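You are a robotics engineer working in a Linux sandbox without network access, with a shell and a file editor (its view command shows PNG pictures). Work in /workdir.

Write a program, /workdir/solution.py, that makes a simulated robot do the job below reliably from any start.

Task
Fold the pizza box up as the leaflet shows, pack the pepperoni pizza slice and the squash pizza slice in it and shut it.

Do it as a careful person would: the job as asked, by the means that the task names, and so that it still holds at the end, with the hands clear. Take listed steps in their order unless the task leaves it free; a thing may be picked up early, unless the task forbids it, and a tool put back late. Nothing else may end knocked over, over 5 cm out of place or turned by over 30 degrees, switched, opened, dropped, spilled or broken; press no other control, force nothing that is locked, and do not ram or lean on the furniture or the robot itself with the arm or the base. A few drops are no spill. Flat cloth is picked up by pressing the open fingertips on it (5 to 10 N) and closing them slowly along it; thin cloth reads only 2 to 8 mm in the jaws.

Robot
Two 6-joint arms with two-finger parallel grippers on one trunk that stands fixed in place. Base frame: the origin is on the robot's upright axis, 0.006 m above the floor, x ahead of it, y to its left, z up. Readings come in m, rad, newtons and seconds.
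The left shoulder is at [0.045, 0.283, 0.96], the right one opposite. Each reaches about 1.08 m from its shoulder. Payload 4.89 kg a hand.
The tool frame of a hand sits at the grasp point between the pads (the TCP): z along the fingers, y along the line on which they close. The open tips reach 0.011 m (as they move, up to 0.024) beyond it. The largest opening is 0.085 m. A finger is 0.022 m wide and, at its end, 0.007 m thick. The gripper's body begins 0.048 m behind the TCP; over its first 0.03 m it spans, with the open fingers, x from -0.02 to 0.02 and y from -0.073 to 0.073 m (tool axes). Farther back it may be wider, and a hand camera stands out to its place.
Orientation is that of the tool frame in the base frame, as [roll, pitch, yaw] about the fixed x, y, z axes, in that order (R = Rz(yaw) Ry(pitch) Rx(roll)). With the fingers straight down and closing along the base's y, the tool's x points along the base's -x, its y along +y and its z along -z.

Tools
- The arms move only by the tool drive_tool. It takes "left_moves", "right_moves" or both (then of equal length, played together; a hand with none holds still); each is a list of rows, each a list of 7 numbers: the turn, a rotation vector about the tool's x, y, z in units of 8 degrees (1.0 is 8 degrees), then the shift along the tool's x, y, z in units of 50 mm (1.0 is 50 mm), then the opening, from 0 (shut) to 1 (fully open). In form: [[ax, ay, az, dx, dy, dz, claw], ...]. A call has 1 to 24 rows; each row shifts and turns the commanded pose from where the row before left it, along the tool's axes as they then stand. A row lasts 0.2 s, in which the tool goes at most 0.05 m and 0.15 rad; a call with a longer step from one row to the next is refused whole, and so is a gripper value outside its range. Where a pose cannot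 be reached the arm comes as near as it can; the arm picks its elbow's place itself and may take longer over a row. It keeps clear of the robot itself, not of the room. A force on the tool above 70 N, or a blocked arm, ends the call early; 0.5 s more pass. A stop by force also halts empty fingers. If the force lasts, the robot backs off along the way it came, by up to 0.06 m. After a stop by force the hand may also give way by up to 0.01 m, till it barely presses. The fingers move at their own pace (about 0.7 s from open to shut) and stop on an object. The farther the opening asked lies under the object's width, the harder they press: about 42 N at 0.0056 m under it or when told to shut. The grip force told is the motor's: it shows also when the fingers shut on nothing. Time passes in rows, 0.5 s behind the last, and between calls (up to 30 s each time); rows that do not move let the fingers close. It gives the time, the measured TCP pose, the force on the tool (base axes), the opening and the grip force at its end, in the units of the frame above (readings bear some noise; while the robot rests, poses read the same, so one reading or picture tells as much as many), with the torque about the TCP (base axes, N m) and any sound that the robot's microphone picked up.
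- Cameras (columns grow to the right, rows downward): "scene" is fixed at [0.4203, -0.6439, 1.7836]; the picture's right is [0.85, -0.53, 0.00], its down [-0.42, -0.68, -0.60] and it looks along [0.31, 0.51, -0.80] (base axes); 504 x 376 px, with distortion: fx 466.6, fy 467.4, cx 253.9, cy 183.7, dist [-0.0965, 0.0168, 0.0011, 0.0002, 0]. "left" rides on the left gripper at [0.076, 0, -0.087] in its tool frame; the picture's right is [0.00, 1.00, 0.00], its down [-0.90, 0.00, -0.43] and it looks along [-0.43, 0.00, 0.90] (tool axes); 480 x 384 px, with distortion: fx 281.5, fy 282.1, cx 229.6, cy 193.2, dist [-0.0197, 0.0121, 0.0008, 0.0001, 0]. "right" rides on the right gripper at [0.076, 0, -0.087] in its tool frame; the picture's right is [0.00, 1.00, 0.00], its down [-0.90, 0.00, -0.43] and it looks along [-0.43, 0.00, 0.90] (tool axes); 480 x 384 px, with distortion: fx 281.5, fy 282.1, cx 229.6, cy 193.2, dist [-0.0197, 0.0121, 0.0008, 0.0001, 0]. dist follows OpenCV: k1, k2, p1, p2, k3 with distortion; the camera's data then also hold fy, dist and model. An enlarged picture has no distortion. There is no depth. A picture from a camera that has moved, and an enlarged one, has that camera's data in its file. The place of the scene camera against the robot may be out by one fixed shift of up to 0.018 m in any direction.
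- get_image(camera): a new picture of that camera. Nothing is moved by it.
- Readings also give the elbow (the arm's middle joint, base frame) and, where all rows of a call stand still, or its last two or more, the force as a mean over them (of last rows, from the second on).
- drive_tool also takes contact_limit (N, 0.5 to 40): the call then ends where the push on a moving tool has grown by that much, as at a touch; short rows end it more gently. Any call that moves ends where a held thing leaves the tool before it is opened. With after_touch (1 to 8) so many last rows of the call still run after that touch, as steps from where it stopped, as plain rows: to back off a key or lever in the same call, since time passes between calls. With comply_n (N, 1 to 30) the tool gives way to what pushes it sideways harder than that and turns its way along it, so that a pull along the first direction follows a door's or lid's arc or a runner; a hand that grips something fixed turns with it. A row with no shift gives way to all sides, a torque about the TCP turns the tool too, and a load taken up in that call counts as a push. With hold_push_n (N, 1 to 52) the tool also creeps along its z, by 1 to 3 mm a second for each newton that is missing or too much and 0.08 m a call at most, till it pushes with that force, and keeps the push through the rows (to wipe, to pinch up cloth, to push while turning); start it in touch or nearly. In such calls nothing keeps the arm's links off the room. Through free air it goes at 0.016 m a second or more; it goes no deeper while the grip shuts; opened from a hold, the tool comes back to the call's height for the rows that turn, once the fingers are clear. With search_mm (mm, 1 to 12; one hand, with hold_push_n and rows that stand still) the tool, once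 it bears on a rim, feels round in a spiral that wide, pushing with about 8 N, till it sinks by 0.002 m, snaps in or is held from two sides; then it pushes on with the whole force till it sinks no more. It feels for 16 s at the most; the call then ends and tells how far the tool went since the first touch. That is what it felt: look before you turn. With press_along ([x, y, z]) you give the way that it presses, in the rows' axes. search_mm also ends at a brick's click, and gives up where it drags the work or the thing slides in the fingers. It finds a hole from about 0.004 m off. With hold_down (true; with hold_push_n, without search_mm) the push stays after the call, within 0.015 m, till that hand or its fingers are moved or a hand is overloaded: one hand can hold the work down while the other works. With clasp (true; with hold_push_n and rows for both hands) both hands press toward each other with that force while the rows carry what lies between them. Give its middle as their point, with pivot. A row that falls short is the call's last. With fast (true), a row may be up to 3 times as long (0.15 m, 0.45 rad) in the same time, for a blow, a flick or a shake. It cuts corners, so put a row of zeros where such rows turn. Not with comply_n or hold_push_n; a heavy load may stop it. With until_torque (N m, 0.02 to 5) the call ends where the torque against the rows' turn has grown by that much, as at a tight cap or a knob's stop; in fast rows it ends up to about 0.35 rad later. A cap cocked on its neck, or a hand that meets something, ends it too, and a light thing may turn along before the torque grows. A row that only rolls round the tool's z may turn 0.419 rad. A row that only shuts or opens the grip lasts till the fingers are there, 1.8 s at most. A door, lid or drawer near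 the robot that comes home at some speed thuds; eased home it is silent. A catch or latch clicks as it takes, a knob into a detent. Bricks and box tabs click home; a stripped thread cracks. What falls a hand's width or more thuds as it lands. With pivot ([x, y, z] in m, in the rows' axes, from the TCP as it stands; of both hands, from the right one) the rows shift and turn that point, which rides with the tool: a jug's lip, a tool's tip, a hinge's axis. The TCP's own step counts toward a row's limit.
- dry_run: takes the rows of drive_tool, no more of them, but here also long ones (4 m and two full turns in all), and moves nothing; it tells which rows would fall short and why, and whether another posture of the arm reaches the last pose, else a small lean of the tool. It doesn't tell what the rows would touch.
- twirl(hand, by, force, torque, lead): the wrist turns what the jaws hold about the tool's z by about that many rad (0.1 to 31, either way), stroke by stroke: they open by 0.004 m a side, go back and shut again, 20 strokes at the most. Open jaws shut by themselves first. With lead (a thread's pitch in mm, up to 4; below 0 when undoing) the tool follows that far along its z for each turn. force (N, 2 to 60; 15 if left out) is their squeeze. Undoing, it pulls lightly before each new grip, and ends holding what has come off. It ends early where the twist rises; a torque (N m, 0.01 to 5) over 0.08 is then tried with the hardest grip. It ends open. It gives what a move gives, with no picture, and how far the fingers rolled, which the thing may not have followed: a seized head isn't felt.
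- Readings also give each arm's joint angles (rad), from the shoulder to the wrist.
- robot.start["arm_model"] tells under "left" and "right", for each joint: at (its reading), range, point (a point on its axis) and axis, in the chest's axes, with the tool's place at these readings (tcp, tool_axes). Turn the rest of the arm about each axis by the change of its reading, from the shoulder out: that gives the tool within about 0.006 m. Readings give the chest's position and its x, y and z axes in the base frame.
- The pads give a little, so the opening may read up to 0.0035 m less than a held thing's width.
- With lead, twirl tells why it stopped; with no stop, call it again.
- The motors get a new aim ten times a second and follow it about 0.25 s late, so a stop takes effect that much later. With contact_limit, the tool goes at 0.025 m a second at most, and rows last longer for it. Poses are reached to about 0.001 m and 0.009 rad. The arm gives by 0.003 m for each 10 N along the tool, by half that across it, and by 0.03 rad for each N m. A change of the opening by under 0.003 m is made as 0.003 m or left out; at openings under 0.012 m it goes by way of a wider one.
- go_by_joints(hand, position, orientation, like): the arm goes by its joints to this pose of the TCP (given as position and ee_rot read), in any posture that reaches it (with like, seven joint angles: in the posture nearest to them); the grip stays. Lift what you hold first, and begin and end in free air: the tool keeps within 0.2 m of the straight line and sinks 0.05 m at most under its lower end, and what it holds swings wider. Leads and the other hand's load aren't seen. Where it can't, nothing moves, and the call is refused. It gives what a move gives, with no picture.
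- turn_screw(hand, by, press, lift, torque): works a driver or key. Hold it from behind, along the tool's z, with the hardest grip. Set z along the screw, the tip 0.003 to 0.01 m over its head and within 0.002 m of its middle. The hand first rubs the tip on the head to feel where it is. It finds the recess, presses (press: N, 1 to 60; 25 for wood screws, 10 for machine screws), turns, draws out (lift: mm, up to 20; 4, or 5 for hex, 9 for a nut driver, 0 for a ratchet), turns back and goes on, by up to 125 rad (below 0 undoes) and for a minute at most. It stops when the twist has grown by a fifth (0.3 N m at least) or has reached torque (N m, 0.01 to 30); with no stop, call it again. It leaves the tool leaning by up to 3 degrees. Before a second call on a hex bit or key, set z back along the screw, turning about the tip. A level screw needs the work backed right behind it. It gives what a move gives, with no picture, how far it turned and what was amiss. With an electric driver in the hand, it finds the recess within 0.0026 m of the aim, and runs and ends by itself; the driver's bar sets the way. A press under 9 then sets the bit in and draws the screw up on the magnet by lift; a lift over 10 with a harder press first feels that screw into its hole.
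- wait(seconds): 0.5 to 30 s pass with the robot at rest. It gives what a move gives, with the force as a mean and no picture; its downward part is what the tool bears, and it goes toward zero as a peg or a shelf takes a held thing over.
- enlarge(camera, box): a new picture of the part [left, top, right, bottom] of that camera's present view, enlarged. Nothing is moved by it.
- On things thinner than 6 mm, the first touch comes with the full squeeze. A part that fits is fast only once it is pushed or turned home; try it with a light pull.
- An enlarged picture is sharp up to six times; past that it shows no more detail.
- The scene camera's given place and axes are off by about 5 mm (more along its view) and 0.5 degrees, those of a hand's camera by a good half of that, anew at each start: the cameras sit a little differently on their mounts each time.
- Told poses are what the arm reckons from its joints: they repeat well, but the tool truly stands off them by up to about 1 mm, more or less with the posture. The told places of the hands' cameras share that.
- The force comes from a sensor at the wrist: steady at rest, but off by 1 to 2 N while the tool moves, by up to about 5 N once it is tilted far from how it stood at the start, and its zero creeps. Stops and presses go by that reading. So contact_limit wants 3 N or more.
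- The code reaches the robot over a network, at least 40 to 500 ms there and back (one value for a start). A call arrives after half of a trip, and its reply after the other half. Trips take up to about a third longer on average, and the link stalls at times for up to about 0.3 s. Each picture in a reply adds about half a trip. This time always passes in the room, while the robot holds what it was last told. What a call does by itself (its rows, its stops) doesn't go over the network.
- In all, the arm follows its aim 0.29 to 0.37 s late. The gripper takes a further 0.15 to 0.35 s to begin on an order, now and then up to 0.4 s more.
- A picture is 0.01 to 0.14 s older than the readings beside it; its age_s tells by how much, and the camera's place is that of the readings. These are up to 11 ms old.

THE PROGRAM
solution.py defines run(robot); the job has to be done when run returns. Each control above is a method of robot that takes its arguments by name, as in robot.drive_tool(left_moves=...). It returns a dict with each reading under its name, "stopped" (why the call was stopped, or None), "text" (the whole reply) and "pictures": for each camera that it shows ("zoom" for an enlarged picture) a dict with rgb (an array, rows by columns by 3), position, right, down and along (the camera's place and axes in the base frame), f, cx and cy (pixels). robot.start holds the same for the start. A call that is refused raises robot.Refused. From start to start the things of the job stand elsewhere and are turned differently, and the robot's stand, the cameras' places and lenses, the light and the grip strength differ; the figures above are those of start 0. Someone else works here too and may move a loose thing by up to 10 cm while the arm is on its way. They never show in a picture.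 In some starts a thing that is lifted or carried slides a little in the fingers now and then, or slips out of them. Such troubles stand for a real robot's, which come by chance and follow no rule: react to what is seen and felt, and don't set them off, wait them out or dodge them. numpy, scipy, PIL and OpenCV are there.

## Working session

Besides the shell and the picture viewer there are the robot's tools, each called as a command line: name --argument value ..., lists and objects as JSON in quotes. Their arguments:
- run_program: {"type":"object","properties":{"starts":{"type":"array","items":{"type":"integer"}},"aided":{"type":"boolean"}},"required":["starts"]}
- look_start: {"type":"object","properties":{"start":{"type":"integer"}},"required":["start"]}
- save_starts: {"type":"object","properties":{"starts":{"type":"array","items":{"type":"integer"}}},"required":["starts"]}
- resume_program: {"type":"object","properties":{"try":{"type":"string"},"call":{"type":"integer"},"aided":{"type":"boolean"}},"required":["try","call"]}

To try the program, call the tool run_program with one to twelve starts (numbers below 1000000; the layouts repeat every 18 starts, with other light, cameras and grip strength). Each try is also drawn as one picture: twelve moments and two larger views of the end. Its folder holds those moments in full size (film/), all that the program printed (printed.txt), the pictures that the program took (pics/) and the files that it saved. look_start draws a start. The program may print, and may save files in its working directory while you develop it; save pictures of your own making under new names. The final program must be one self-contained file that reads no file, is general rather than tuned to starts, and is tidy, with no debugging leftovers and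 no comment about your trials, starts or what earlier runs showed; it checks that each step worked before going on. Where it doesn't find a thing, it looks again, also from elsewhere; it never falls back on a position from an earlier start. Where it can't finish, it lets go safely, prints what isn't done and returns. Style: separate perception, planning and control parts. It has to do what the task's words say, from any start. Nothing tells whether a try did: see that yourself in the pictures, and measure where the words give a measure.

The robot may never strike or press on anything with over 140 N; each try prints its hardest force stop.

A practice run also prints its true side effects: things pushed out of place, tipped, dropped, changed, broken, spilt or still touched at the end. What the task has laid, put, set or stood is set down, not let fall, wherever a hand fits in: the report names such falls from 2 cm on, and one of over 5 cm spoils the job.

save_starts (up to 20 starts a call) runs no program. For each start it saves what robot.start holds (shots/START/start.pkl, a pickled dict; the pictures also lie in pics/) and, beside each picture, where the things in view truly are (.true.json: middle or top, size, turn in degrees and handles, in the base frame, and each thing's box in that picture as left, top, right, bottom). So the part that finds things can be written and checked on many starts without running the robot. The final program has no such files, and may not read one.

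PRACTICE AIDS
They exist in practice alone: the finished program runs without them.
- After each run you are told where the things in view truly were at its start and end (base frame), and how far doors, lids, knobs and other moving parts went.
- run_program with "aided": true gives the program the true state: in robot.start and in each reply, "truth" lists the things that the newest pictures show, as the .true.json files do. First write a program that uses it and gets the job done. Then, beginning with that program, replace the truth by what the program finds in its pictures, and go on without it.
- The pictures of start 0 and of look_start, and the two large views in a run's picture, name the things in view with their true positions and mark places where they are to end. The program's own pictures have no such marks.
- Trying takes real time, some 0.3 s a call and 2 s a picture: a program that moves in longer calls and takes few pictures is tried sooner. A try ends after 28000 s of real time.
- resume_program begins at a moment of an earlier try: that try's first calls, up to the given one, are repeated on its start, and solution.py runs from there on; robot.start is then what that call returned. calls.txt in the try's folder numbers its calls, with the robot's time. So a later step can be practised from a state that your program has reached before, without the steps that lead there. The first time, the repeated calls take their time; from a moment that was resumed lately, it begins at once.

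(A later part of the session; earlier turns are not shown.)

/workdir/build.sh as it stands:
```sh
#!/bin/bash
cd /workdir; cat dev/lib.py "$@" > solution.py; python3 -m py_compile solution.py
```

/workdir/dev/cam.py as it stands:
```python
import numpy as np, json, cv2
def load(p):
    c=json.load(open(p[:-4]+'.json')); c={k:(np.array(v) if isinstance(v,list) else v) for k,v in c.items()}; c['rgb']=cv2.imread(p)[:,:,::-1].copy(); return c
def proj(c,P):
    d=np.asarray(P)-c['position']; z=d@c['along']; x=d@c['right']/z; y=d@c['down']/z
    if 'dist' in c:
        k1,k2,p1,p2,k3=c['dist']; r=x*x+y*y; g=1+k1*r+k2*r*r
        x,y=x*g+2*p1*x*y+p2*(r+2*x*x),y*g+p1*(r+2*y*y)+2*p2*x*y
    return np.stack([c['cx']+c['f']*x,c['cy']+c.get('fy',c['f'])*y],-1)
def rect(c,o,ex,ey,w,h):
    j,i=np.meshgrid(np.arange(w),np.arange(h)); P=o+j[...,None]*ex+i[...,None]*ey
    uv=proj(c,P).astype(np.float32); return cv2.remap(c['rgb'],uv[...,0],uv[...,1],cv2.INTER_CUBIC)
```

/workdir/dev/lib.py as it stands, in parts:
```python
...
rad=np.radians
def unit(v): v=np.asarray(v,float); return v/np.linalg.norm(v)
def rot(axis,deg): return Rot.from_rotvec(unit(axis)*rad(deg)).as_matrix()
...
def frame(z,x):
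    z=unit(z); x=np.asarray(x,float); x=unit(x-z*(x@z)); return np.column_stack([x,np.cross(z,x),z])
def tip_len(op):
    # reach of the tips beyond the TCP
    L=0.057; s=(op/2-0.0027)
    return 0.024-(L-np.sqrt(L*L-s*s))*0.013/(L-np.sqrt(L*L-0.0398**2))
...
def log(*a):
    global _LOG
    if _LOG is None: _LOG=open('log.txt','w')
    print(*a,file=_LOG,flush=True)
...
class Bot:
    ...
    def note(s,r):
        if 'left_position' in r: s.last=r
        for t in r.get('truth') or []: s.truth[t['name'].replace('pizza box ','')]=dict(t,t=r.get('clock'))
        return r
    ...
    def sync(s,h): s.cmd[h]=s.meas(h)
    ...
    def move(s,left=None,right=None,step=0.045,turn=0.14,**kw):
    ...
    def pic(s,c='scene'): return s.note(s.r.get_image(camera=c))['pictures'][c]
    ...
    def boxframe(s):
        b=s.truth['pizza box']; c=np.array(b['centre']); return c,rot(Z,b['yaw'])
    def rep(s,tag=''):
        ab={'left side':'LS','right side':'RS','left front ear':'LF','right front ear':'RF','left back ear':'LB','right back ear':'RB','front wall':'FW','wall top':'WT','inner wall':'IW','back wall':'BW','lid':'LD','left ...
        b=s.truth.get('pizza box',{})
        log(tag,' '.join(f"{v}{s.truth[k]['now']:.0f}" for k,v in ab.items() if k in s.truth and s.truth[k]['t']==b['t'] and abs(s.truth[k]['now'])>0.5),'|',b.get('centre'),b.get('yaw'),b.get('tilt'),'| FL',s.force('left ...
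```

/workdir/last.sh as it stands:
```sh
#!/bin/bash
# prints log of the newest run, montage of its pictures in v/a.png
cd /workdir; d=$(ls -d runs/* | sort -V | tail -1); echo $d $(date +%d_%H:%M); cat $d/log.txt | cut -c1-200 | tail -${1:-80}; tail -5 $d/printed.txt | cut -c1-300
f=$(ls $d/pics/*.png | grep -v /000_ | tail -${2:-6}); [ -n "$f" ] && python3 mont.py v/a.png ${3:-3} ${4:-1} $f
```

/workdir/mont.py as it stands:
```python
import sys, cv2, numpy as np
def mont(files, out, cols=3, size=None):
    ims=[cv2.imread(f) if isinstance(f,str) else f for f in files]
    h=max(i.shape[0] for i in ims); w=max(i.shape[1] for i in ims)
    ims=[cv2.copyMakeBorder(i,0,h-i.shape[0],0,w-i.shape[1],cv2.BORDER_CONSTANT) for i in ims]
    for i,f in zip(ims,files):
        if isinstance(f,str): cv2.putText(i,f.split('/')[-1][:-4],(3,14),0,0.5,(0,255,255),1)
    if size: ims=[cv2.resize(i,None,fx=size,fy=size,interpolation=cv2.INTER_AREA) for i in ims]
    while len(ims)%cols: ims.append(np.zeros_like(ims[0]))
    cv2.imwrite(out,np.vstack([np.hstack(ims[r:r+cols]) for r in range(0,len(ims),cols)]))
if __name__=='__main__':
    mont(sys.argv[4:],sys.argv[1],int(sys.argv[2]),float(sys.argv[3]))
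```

View /workdir/v/a.png

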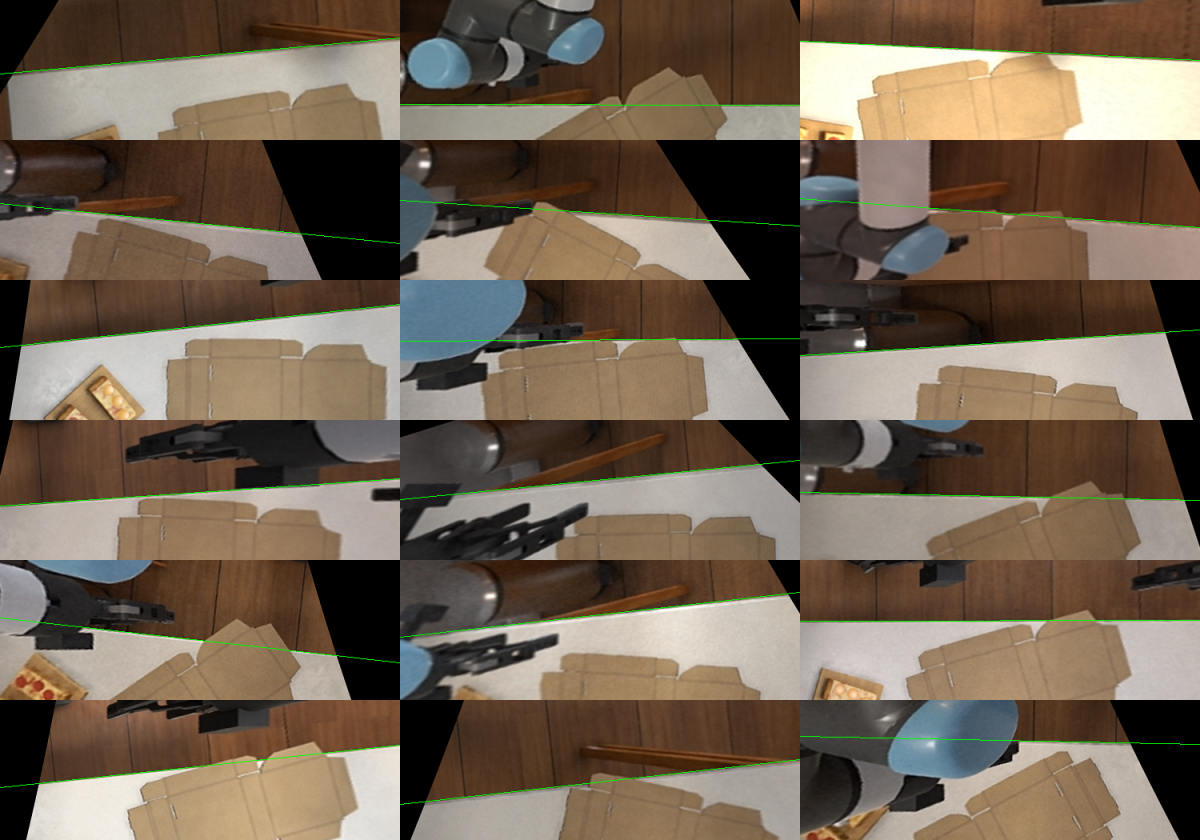

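```bash
cd /workdir
cat > dev/ops.py <<'E'
def corner(R,d,op=0):
    l=R.T@d; s=np.where(np.abs(l)<1e-3,0,np.sign(l))
    return R@np.array([11*s[0],(7+op/2)*s[1],1000*tip_len(op/1000)])
def V(*a): return np.array(a,float)
class Job:
    def __init__(s,robot):
        s.b=Bot(robot); s.r=robot; s.fit()
    def fit(s):
        T=s.b.truth; c,B=s.b.boxframe(); t=T['pizza box']['t']
        M={'left side':(-86.5,0),'right side':(86.5,0),'front wall':(0,-91.5),'back wall':(0,91.5)}
        if abs(T.get('back wall',{'now':0})['now'])<2: M.update({'lid':(0,139.4),'lid flap':(0,312.7),'left lid wing':(-82.1,226.4),'right lid wing':(82.1,226.4)})
        ks=[k for k in M if k in T and T[k]['t']==t]
        a=np.array([0]+[complex(*M[k])/1000 for k in ks]); w=np.array([complex(*c[:2])]+[complex(*T[k]['pivot'][:2]) for k in ks])
        q=((w-w.mean())*np.conj(a-a.mean())).sum()+0.003*complex(B[0,0],B[1,0]); q/=abs(q); o=w.mean()-q*a.mean()
        s.c=V(o.real,o.imag,np.mean(T['pizza box']['foot_top_z']+[c[2]])); s.B=rot(Z,np.degrees(np.angle(q)))
    def W(s,w): return (s.c+s.B@w[0]/1000,s.B@w[1],w[2]/1000)
    def at(s,h): p,R=s.b.cmd[h]; return ((p-s.c)@s.B*1000,s.B.T@R,s.b.op[h]*1000)
    def go(s,h,*ws,**kw): return s.b.move(**{h:[s.W(w) for w in ws]},**kw)
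    def up(s,h,d=(0,0,70)): p,R,o=s.at(h); s.go(h,(p+d,R,o))
    def over(s,h,w,z=110):
        p,R,o=s.at(h); s.go(h,(V(*p[:2],max(z,p[2])),R,o),(V(*w[0][:2],max(z,w[0][2])),w[1],w[2]),w)
    def press(s,h,x,y,R,f=16,op=0,z=110):
        P=lambda z:(V(x,y,z)-corner(R,-Z,op),R,op)
        s.over(h,P(12),z); s.b.sync(h); s.go(h,P(3))
        s.go(h,*[P(3)]*5,hold_push_n=f,hold_down=True,press_along=list((s.B@R).T@unit([-0.2,0,-1]))); s.b.sync(h)
def tipat(H,out,L,a,R,ov=13,zmin=None):
    u=out*np.cos(rad(a))+Z*np.sin(rad(a)); n=out*np.sin(rad(a))-Z*np.cos(rad(a)); w=-R[:,2]
    w2=unit(out*(w@out)+Z*w[2]); lead=-out*w2[2]+Z*(w2@out)
    P=H+1.5*n+((L-ov)*u if w2@n>0 else L*u-ov*w2)
    p=P-corner(R,lead)
    if zmin is not None: p[2]=max(p[2],zmin-corner(R,-Z)[2])
    return (p,R,0)
def lean(h,a): return rot(Y,a)@frame(-Z,Y if h=='left' else -Y)
def holdR(h,a=40): return frame(rot(X,a if h=='right' else -a)@-Z,-Y if h=='right' else Y)
E
cat > dev/e3.py <<'E'
def run(robot):
    j=Job(robot); b=j.b
    x0,sl=0.6075,-0.064
    R=frame(rot(X,20)@-Z,-Y)
    j.press('right',0,50,R,8,85); b.rep('press')
    w=j.at('right'); j.B=rot(Z,-np.degrees(np.arctan(sl))); j.c=V(x0,0,j.c[2])+j.B@V(0.05,-0.02,0)
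    j.go('right',w,step=0.015,hold_push_n=8,press_along=list(w[1].T@-Z)); b.sync('right'); b.rep('slid'); log(j.c,j.B[1,0])
    j.up('right'); b.pic('right'); j.fit(); log(j.c,j.B[1,0])
    j.press('right',112,0,frame(-Z,-X)@rot(Z,0),16); b.rep('press far')
    RL=lean('left',-60); H=V(86.5,20,0)
    w=tipat(H,-X,221.5,-2,RL,18); j.over('left',(w[0]-V(30,0,0),RL,0)); j.go('left',w)
    for aa in ((5,10,15),(20,25,30),(35,40,45)):
        j.go('left',*[tipat(H,-X,221.5,a,RL,18) for a in aa]); b.rep(f'tilt {aa[-1]}')
    b.pic('scene')
    j.go('left',*[tipat(H,-X,221.5,a,RL,18) for a in (37,30,22,15,7,-2)]); b.rep('down')
    j.up('right',(0,0,30)); b.rep('released'); b.pic('right')
E
./build.sh dev/ops.py dev/e3.py
```

```text
(no output)
```

run_program --starts '[8]' --aided true

```text
start 8: the program ran to its end; ended at 34 s after 18 calls; force stops 0; side effects: none; picture: runs/012_start8/film.png
truly, at the start (base frame, m): pizza box middle [0.808, -0.02, 0.736], turned -6.0 degrees; pepperoni pizza slice middle [0.927, -0.413, 0.754], turned 24.0 degrees; pizza box inside top [0.808, -0.019, 0.737], turned -6.0 degrees; squash pizza slice middle [0.893, -0.319, 0.754], turned 17.0 degrees; pizza box left back ear middle [0.712, 0.107, 0.736], turned to 0.0 degrees (shut 90.0, open 0.0); pizza box left side middle [0.698, -0.008, 0.736], turned to 0.0 degrees (shut 90.0, open 0.0); pizza box left lid wing middle [0.734, 0.219, 0.736], turned to 0.0 degrees (shut 90.0, open 0.0); pizza box left front ear middle [0.685, -0.125, 0.736], turned to -0.0 degrees (shut 90.0, open 0.0); pizza box back wall middle [0.821, 0.095, 0.736], turned to -0.0 degrees (shut 90.0, open 0.0); pizza box lid middle [0.834, 0.204, 0.736], turned to 0.0 degrees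 (shut 90.0, open 0.0); pizza box front wall middle [0.795, -0.135, 0.736], turned to -0.0 degrees (shut 90.0, open 0.0); pizza box inner wall middle [0.789, -0.189, 0.736], turned to 0.0 degrees (shut 90.0, open 0.0); pizza box wall top middle [0.792, -0.163, 0.736], turned to -0.0 degrees (shut 90.0, open 0.0)
truly, at the end (base frame, m): pizza box middle [0.685, -0.016, 0.736], turned -2.0 degrees; pepperoni pizza slice middle [0.927, -0.413, 0.754], turned 24.0 degrees; pizza box inside top [0.685, -0.014, 0.737], turned -2.0 degrees; squash pizza slice middle [0.893, -0.319, 0.754], turned 17.0 degrees; pizza box right side middle [0.795, -0.021, 0.742], turned to 14.4 degrees (shut 90.0, open 0.0); pizza box left side middle [0.575, -0.011, 0.736], turned to 1.1 degrees (shut 90.0, open 0.0); pizza box left back ear middle [0.58, 0.104, 0.736], turned to -0.0 degrees (shut 90.0, open 0.0); pizza box right back ear middle [0.8, 0.094, 0.742], turned to 0.1 degrees (shut 90.0, open 0.0); pizza box right front ear middle [0.79, -0.138, 0.742], turned to 0.1 degrees (shut 90.0, open 0.0); pizza box left front ear middle [0.57, -0.129, 0.736], turned to -0.1 degrees (shut 90.0, open 0.0); pizza box back wall middle [0.69, 0.1, 0.736], turned to -0.0 degrees (shut 90.0, open 0.0); pizza box front wall middle [0.68, -0.132, 0.736], turned to 0.7 degrees (shut 90.0, open 0.0); pizza box wall top middle [0.679, -0.159, 0.737], turned to -0.0 degrees (shut 90.0, open 0.0); pizza box inner wall middle [0.678, -0.186, 0.737], turned to -0.0 degrees (shut 90.0, open 0.0); pizza box left lid wing middle [0.594, 0.218, 0.736], turned to 0.0 degrees (shut 90.0, open 0.0); pizza box right lid wing middle [0.796, 0.209, 0.736], turned to 1.4 degrees (shut 90.0, open 0.0)
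truly, parts that move: pizza box left back ear turns from 90 (shut) to 0 (open) degrees: 0 at the start, 0 to 0 on the way, -0 at the end; pizza box left side turns from 90 (shut) to 0 (open) degrees: 0 at the start, 0 to 4.7 on the way, 1.1 at the end; pizza box left lid wing turns from 90 (shut) to 0 (open) degrees: 0 at the start, 0 to 0 on the way, 0 at the end; pizza box left front ear turns from 90 (shut) to 0 (open) degrees: -0 at the start, -0.1 to -0 on the way, -0.1 at the end; pizza box back wall turns from 90 (shut) to 0 (open) degrees: -0 at the start, -0 to 14.7 on the way, -0 at the end; pizza box lid turns from 90 (shut) to 0 (open) degrees: 0 at the start, 0 to 0 on the way, -0 at the end; pizza box front wall turns from 90 (shut) to 0 (open) degrees: -0 at the start, -0 to 2 on the way, 0.7 at the end; pizza box inner wall turns from 90 (shut) to 0 (open) degrees: 0 at the start, 0 to 0 on the way, -0 at the end
```

```bash
cd /workdir; ./last.sh
```

```text
runs/012_start8 03_22:19
press  | [0.808, -0.02, 0.736] -6.0 0 | FL [-0.4 -0.3 -0.1] FR [1.  0.4 8.3]
slid  | [0.686, -0.016, 0.736] -2.0 0 | FL [-0.6 -0.4 -0.1] FR [ 2.8 -1.6  6.3]
[ 0.6587 -0.0168  0.7357] 0.06386932928370219
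[ 0.6857 -0.0163  0.7357] -0.04004516965070025
press far  | [0.686, -0.016, 0.736] -2.0 0 | FL [ 0.  -0.2  0.6] FR [ 0.1 -2.5 16.6]
tilt 15 LS4 RS15 FW1 BW4 RW1 | [0.689, -0.016, 0.759] -2.0 16 | FL [-0.5  1.1 -3.2] FR [ 0.2 -2.6 16.8]
tilt 30 LS4 RS30 FW1 BW9 RW2 | [0.698, -0.017, 0.78] -2.0 31 | FL [-1.3  0.9 -3.3] FR [ 0.4 -2.5 17.2]
tilt 45 LS5 RS44 FW1 BW15 RW4 | [0.71, -0.017, 0.797] -2.0 44 | FL [-1.8  1.3 -3.3] FR [ 0.1 -2.4 17.2]
down LS1 RS10 FW2 BW2 RW3 | [0.686, -0.016, 0.75] -2.0 10 | FL [ 0.2  1.1 -0.9] FR [-1.3 -2.2 17.1]
released LS1 RS14 FW1 RW1 | [0.685, -0.016, 0.736] -2.0 0 | FL [-0.1  1.4 -1.1] FR [ 0.3 -0.3 -0.2]
```

View /workdir/v/a.png

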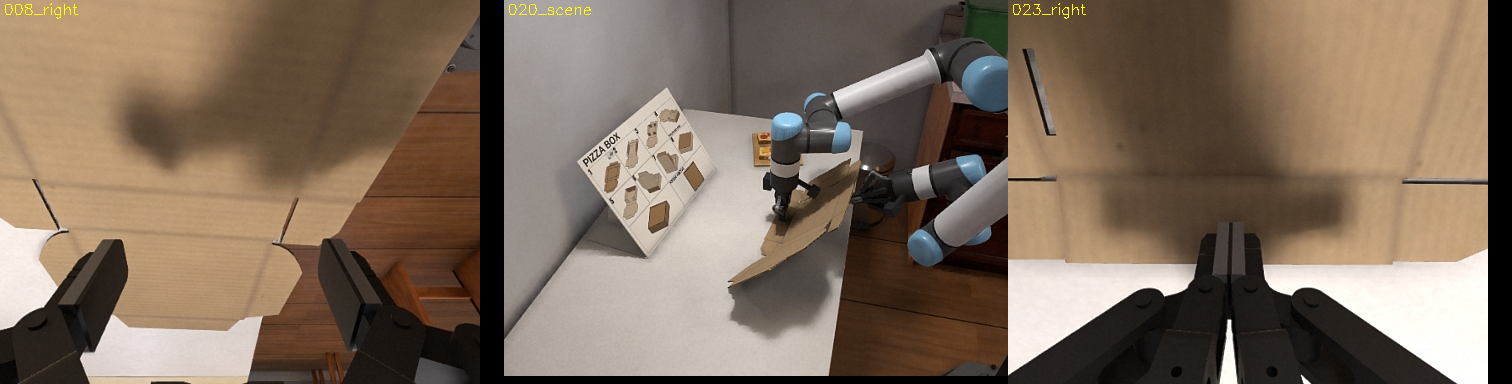

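```bash
cd /workdir; tail -3 runs/012_start8/calls.txt | cut -c1-150; cat >> dev/ops.py <<'E'
def sweep(j,h,H,out,L,R,angs,tag,**kw):
    j.go(h,*[tipat(H,out,L,a,R,**kw) for a in angs],step=0.012); j.b.rep(tag)
E
cat > dev/e4.py <<'E'
def run(robot):
    j=Job(robot); b=j.b
    x0,sl=0.6075,-0.064
    j.up('left',(-60,0,0))
    R=frame(rot(X,20)@-Z,-Y)
    j.press('right',0,50,R,15,85); b.rep('press')
    w=j.at('right'); j.B=rot(Z,-np.degrees(np.arctan(sl))); j.c=V(x0,0,j.c[2])+j.B@V(0.05,-0.02,0)
    j.go('right',w,step=0.015,hold_push_n=15,press_along=list(w[1].T@-Z)); b.sync('right'); b.rep('slid'); log(j.c,j.B[1,0],j.at('right')[0]-w[0])
    j.up('right',(0,0,20)); j.fit(); log(j.c,j.B[1,0])
    j.press('right',0,-25,holdR('right'),18,z=20); b.rep('press')
    RL=lean('left',-60); H=V(-86.5,20,0)
    w=tipat(H,-X,48.5,-8,RL); j.go('left',(w[0]-V(30,0,0),RL,0),w)
    sweep(j,'left',H,-X,48.5,RL,range(0,130,12),'120')
    for a in (130,138,146): sweep(j,'left',H,-X,48.5,RL,[a],str(a))
    sweep(j,'left',H,-X,48.5,RL,range(125,50,-15),'back'); b.pic('left')
    RL=lean('left',12); H=V(86.5,20,0)
    w=tipat(H,X,48.5,12,RL,zmin=0.5); j.over('left',(w[0]+V(10,0,0),RL,0))
    sweep(j,'left',H,X,45,RL,(12,18,24,32,42),'42',zmin=0.5)
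    sweep(j,'left',H,X,48.5,RL,range(60,130,12),'120')
    for a in (130,138,146): sweep(j,'left',H,X,48.5,RL,[a],str(a))
    b.note(robot.wait(seconds=20)); b.rep('wait')
    sweep(j,'left',H,X,48.5,RL,range(125,50,-15),'back'); b.pic('left')
    j.up('left')
    # back ears
    R=frame(-Z,Y)
    for sx in (1,-1):
        def E(a,r=38):
            u=V(-sx*np.sin(rad(a)),np.cos(rad(a)),0); n=V(sx*np.cos(rad(a)),np.sin(rad(a)),0)
            return (V(sx*93,88.2,22)+r*u+1.5*n-corner(R,-n),R,0)
        j.over('left',E(-30))
        for aa in ((0,20,40,60),(75,90),(105,120),(135,),(150,),(165,)):
            j.go('left',*[E(a) for a in aa],step=0.015); b.rep(f'ear {aa[-1]}')
        if sx==-1: j.go('left',E(178)); b.rep('178')
        b.pic('left')
        j.up('left'); b.rep('free')
    b.pic('scene')
E
./build.sh dev/ops.py dev/e4.py
```

```text
16 32.2 s drive_tool
17 33.2 s drive_tool
18 33.6 s get_image
```

resume_program --try "012_start8" --call 18 --aided true

```text
start 8: the program ran to its end; ended at 124 s after 46 calls; force stops 0; side effects: pizza box is still touched; picture: runs/013_start8/film.png
truly, at the start (base frame, m): pizza box middle [0.808, -0.02, 0.736], turned -6.0 degrees; pepperoni pizza slice middle [0.927, -0.413, 0.754], turned 24.0 degrees; pizza box inside top [0.808, -0.019, 0.737], turned -6.0 degrees; squash pizza slice middle [0.893, -0.319, 0.754], turned 17.0 degrees; pizza box left back ear middle [0.712, 0.107, 0.736], turned to 0.0 degrees (shut 90.0, open 0.0); pizza box left side middle [0.698, -0.008, 0.736], turned to 0.0 degrees (shut 90.0, open 0.0); pizza box left lid wing middle [0.734, 0.219, 0.736], turned to 0.0 degrees (shut 90.0, open 0.0); pizza box left front ear middle [0.685, -0.125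, 0.736], turned to -0.0 degrees (shut 90.0, open 0.0); pizza box back wall middle [0.821, 0.095, 0.736], turned to -0.0 degrees (shut 90.0, open 0.0); pizza box lid middle [0.834, 0.204, 0.736], turned to 0.0 degrees (shut 90.0, open 0.0); pizza box front wall middle [0.795, -0.135, 0.736], turned to -0.0 degrees (shut 90.0, open 0.0); pizza box inner wall middle [0.789, -0.189, 0.736], turned to 0.0 degrees (shut 90.0, open 0.0); pizza box wall top middle [0.792, -0.163, 0.736], turned to -0.0 degrees (shut 90.0, open 0.0)
truly, at the end (base frame, m): pizza box middle [0.661, -0.017, 0.736], turned 2.0 degrees; pepperoni pizza slice middle [0.927, -0.413, 0.754], turned 24.0 degrees; pizza box inside top [0.661, -0.015, 0.737], turned 2.0 degrees; squash pizza slice middle [0.893, -0.319, 0.754], turned 17.0 degrees; pizza box left back ear middle [0.583, 0.07, 0.77], turned to 88.5 degrees (shut 90.0, open 0.0); pizza box front wall middle [0.664, -0.132, 0.736], turned to 0.1 degrees (shut 90.0, open 0.0); pizza box right side middle [0.757, -0.013, 0.758], turned to 66.5 degrees (shut 90.0, open 0.0); pizza box left side middle [0.562, -0.02, 0.757], turned to 60.0 degrees (shut 90.0, open 0.0); pizza box wall top middle [0.665, -0.16, 0.736], turned to -0.0 degrees (shut 90.0, open 0.0); pizza box right front ear middle [0.761, -0.131, 0.758], turned to -0.8 degrees (shut 90.0, open 0.0); pizza box inner wall middle [0.666, -0.187, 0.736], turned to -0.0 degrees (shut 90.0, open 0.0); pizza box right back ear middle [0.729, 0.074, 0.769], turned to 89.2 degrees (shut 90.0, open 0.0); pizza box back wall middle [0.657, 0.099, 0.736], turned to 0.0 degrees (shut 90.0, open 0.0); pizza box left lid wing middle [0.552, 0.209, 0.736], turned to 0.0 degrees (shut 90.0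, open 0.0); pizza box lid middle [0.653, 0.21, 0.736], turned to -0.0 degrees (shut 90.0, open 0.0); pizza box right lid wing middle [0.754, 0.216, 0.736], turned to 1.4 degrees (shut 90.0, open 0.0)
truly, parts that move: pizza box left back ear turns from 90 (shut) to 0 (open) degrees: 0 at the start, -4.7 to 166.1 on the way, 88.5 at the end; pizza box left side turns from 90 (shut) to 0 (open) degrees: 0 at the start, 0 to 137.5 on the way, 60 at the end; pizza box left lid wing turns from 90 (shut) to 0 (open) degrees: 0 at the start, 0 to 0 on the way, 0 at the end; pizza box left front ear turns from 90 (shut) to 0 (open) degrees: -0 at the start, -4.7 to -0 on the way, -0.7 at the end; pizza box back wall turns from 90 (shut) to 0 (open) degrees: -0 at the start, -0 to 14.7 on the way, 0 at the end; pizza box lid turns from 90 (shut) to 0 (open) degrees: 0 at the start, 0 to 0 on the way, -0 at the end; pizza box front wall turns from 90 (shut) to 0 (open) degrees: -0 at the start, -0 to 2 on the way, 0.1 at the end; pizza box inner wall turns from 90 (shut) to 0 (open) degrees: 0 at the start, 0 to 0 on the way, -0 at the end
```

```bash
cd /workdir; ./last.sh
```

```text
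runs/013_start8 03_22:23
press LS1 RS14 FW1 RW1 | [0.685, -0.016, 0.736] -2.0 0 | FL [ 1.1  2.4 -1.9] FR [ 0.7  0.5 14.6]
slid LS1 RS14 RW1 | [0.664, -0.016, 0.736] 1.0 0 | FL [ 1.2  2.6 -1.9] FR [ 5.  -1.8 12.7]
[ 0.6587 -0.0168  0.7357] 0.06386932928370219 [ 2.2665 -0.266  -0.9   ]
[ 0.6626 -0.0164  0.7357] 0.025432585391899316
press LS1 RS14 | [0.663, -0.016, 0.736] 1.0 0 | FL [ 1.   2.5 -1.4] FR [-1.7 -0.7 19.2]
120 LS112 RS14 | [0.664, -0.016, 0.736] 1.0 0 | FL [-4.6  3.   1.2] FR [ 1.6 -1.1 18.9]
130 LS124 RS14 | [0.664, -0.016, 0.736] 1.0 0 | FL [-5.3  3.6  2.7] FR [ 1.7 -1.2 18.7]
138 LS133 RS14 | [0.664, -0.016, 0.736] 1.0 0 | FL [-3.8  2.6  4. ] FR [ 1.7 -1.8 18.5]
146 LS138 RS14 LF-5 LB-5 | [0.664, -0.016, 0.736] 1.0 0 | FL [-8.3  3.5  9.3] FR [ 2.1 -1.6 18. ]
back LS73 RS14 LF-1 LB-1 | [0.665, -0.016, 0.736] 1.0 0 | FL [ 0.4  2.  -1.7] FR [ 1.8 -1.5 18.7]
42 LS73 RS38 LF-1 LB-1 RW1 | [0.659, -0.017, 0.736] 2.0 0 | FL [14.1  3.5  6.1] FR [-6.8 -5.8 18.9]
120 LS73 RS112 LF-1 LB-1 RW1 | [0.659, -0.017, 0.736] 2.0 0 | FL [3.3 0.  1.9] FR [-6.4 -5.4 18.9]
130 LS73 RS120 LF-1 LB-1 RW1 | [0.659, -0.017, 0.736] 2.0 0 | FL [4.3 0.6 3. ] FR [-6.7 -5.4 18.7]
138 LS73 RS126 LF-1 LB-1 RW1 | [0.659, -0.017, 0.736] 2.0 0 | FL [2.5 0.4 5.1] FR [-6.5 -5.2 18.3]
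146 LS73 RS134 LF-1 LB-1 RW1 | [0.659, -0.017, 0.736] 2.0 0 | FL [ 1.8 -0.1  6. ] FR [-6.3 -5.2 18.7]
wait LS73 RS135 LF-1 RF-1 LB-1 RB-1 RW1 | [0.66, -0.017, 0.736] 2.0 0 | FL [2.8 0.3 5.5] FR [-5.4 -4.1 18.1]
back LS73 RS80 LF-1 RF-1 LB-1 RB-1 RW1 | [0.66, -0.017, 0.736] 2.0 0 | FL [ 0.2 -0.3  1. ] FR [-5.3 -4.2 18.4]
ear 60 LS73 RS88 LF-1 RF-1 LB-1 RB52 RW1 | [0.66, -0.017, 0.736] 2.0 0 | FL [1.3 1.4 0.1] FR [-4.3 -3.4 19.9]
ear 90 LS73 RS87 LF-1 RF-1 LB-1 RB90 RW1 | [0.66, -0.017, 0.736] 2.0 0 | FL [ 0.5  1.4 -0.3] FR [-4.5 -3.3 20.1]
ear 120 LS73 RS82 LF-1 RF-1 LB-1 RB125 RW1 | [0.66, -0.017, 0.736] 2.0 0 | FL [-0.5  1.   1.2] FR [-4.9 -3.1 19.7]
ear 135 LS73 RS76 LF-1 RF-1 LB-1 RB142 RW1 | [0.66, -0.017, 0.736] 2.0 0 | FL [-0.4  0.8  0.2] FR [-4.2 -3.6 19.8]
ear 150 LS73 RS72 LF-1 RF-1 LB-1 RB155 RW1 | [0.66, -0.017, 0.736] 2.0 0 | FL [-0.8  0.9 -0.2] FR [-4.4 -3.1 20. ]
ear 165 LS73 RS67 LF-1 RF-1 LB-1 RB168 RW1 | [0.66, -0.017, 0.736] 2.0 0 | FL [-0.9  0.1 -0.4] FR [-4.  -2.7 19.9]
free LS73 RS66 LF-1 RF-1 LB-1 RB90 RW1 | [0.66, -0.017, 0.736] 2.0 0 | FL [-0.1  0.3 -0.2] FR [-3.7 -3.4 19.8]
ear 60 LS88 RS66 LF-1 RF-1 LB57 RB89 | [0.66, -0.017, 0.736] 2.0 0 | FL [-1.   1.   0.3] FR [-4.9 -3.7 20.2]
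ear 90 LS84 RS66 LF-1 RF-1 LB90 RB89 | [0.66, -0.017, 0.736] 2.0 0 | FL [-0.8  0.2 -0.5] FR [-4.4 -3.2 19.7]
ear 120 LS78 RS66 LF-1 RF-1 LB118 RB89 | [0.661, -0.017, 0.736] 2.0 0 | FL [0.4 1.2 0.2] FR [-4.2 -3.2 19.8]
ear 135 LS74 RS66 LF-1 RF-1 LB132 RB89 | [0.661, -0.017, 0.736] 2.0 0 | FL [ 0.7  0.7 -0.3] FR [-3.9 -3.5 20. ]
ear 150 LS69 RS66 LF-1 RF-1 LB143 RB89 | [0.661, -0.017, 0.736] 2.0 0 | FL [0.4 0.4 0.5] FR [-4.3 -3.8 20.3]
ear 165 LS64 RS66 LF-1 RF-1 LB155 RB89 | [0.661, -0.017, 0.736] 2.0 0 | FL [0.7 0.2 0.3] FR [-4.2 -3.1 19.8]
178 LS60 RS66 LF-1 RF-1 LB166 RB89 | [0.661, -0.017, 0.736] 2.0 0 | FL [ 1.1 -0.2  0.5] FR [-4.  -3.4 19.8]
free LS60 RS66 LF-1 RF-1 LB89 RB89 | [0.661, -0.017, 0.736] 2.0 0 | FL [0.4 0.2 0.1] FR [-3.6 -3.5 19.8]
```

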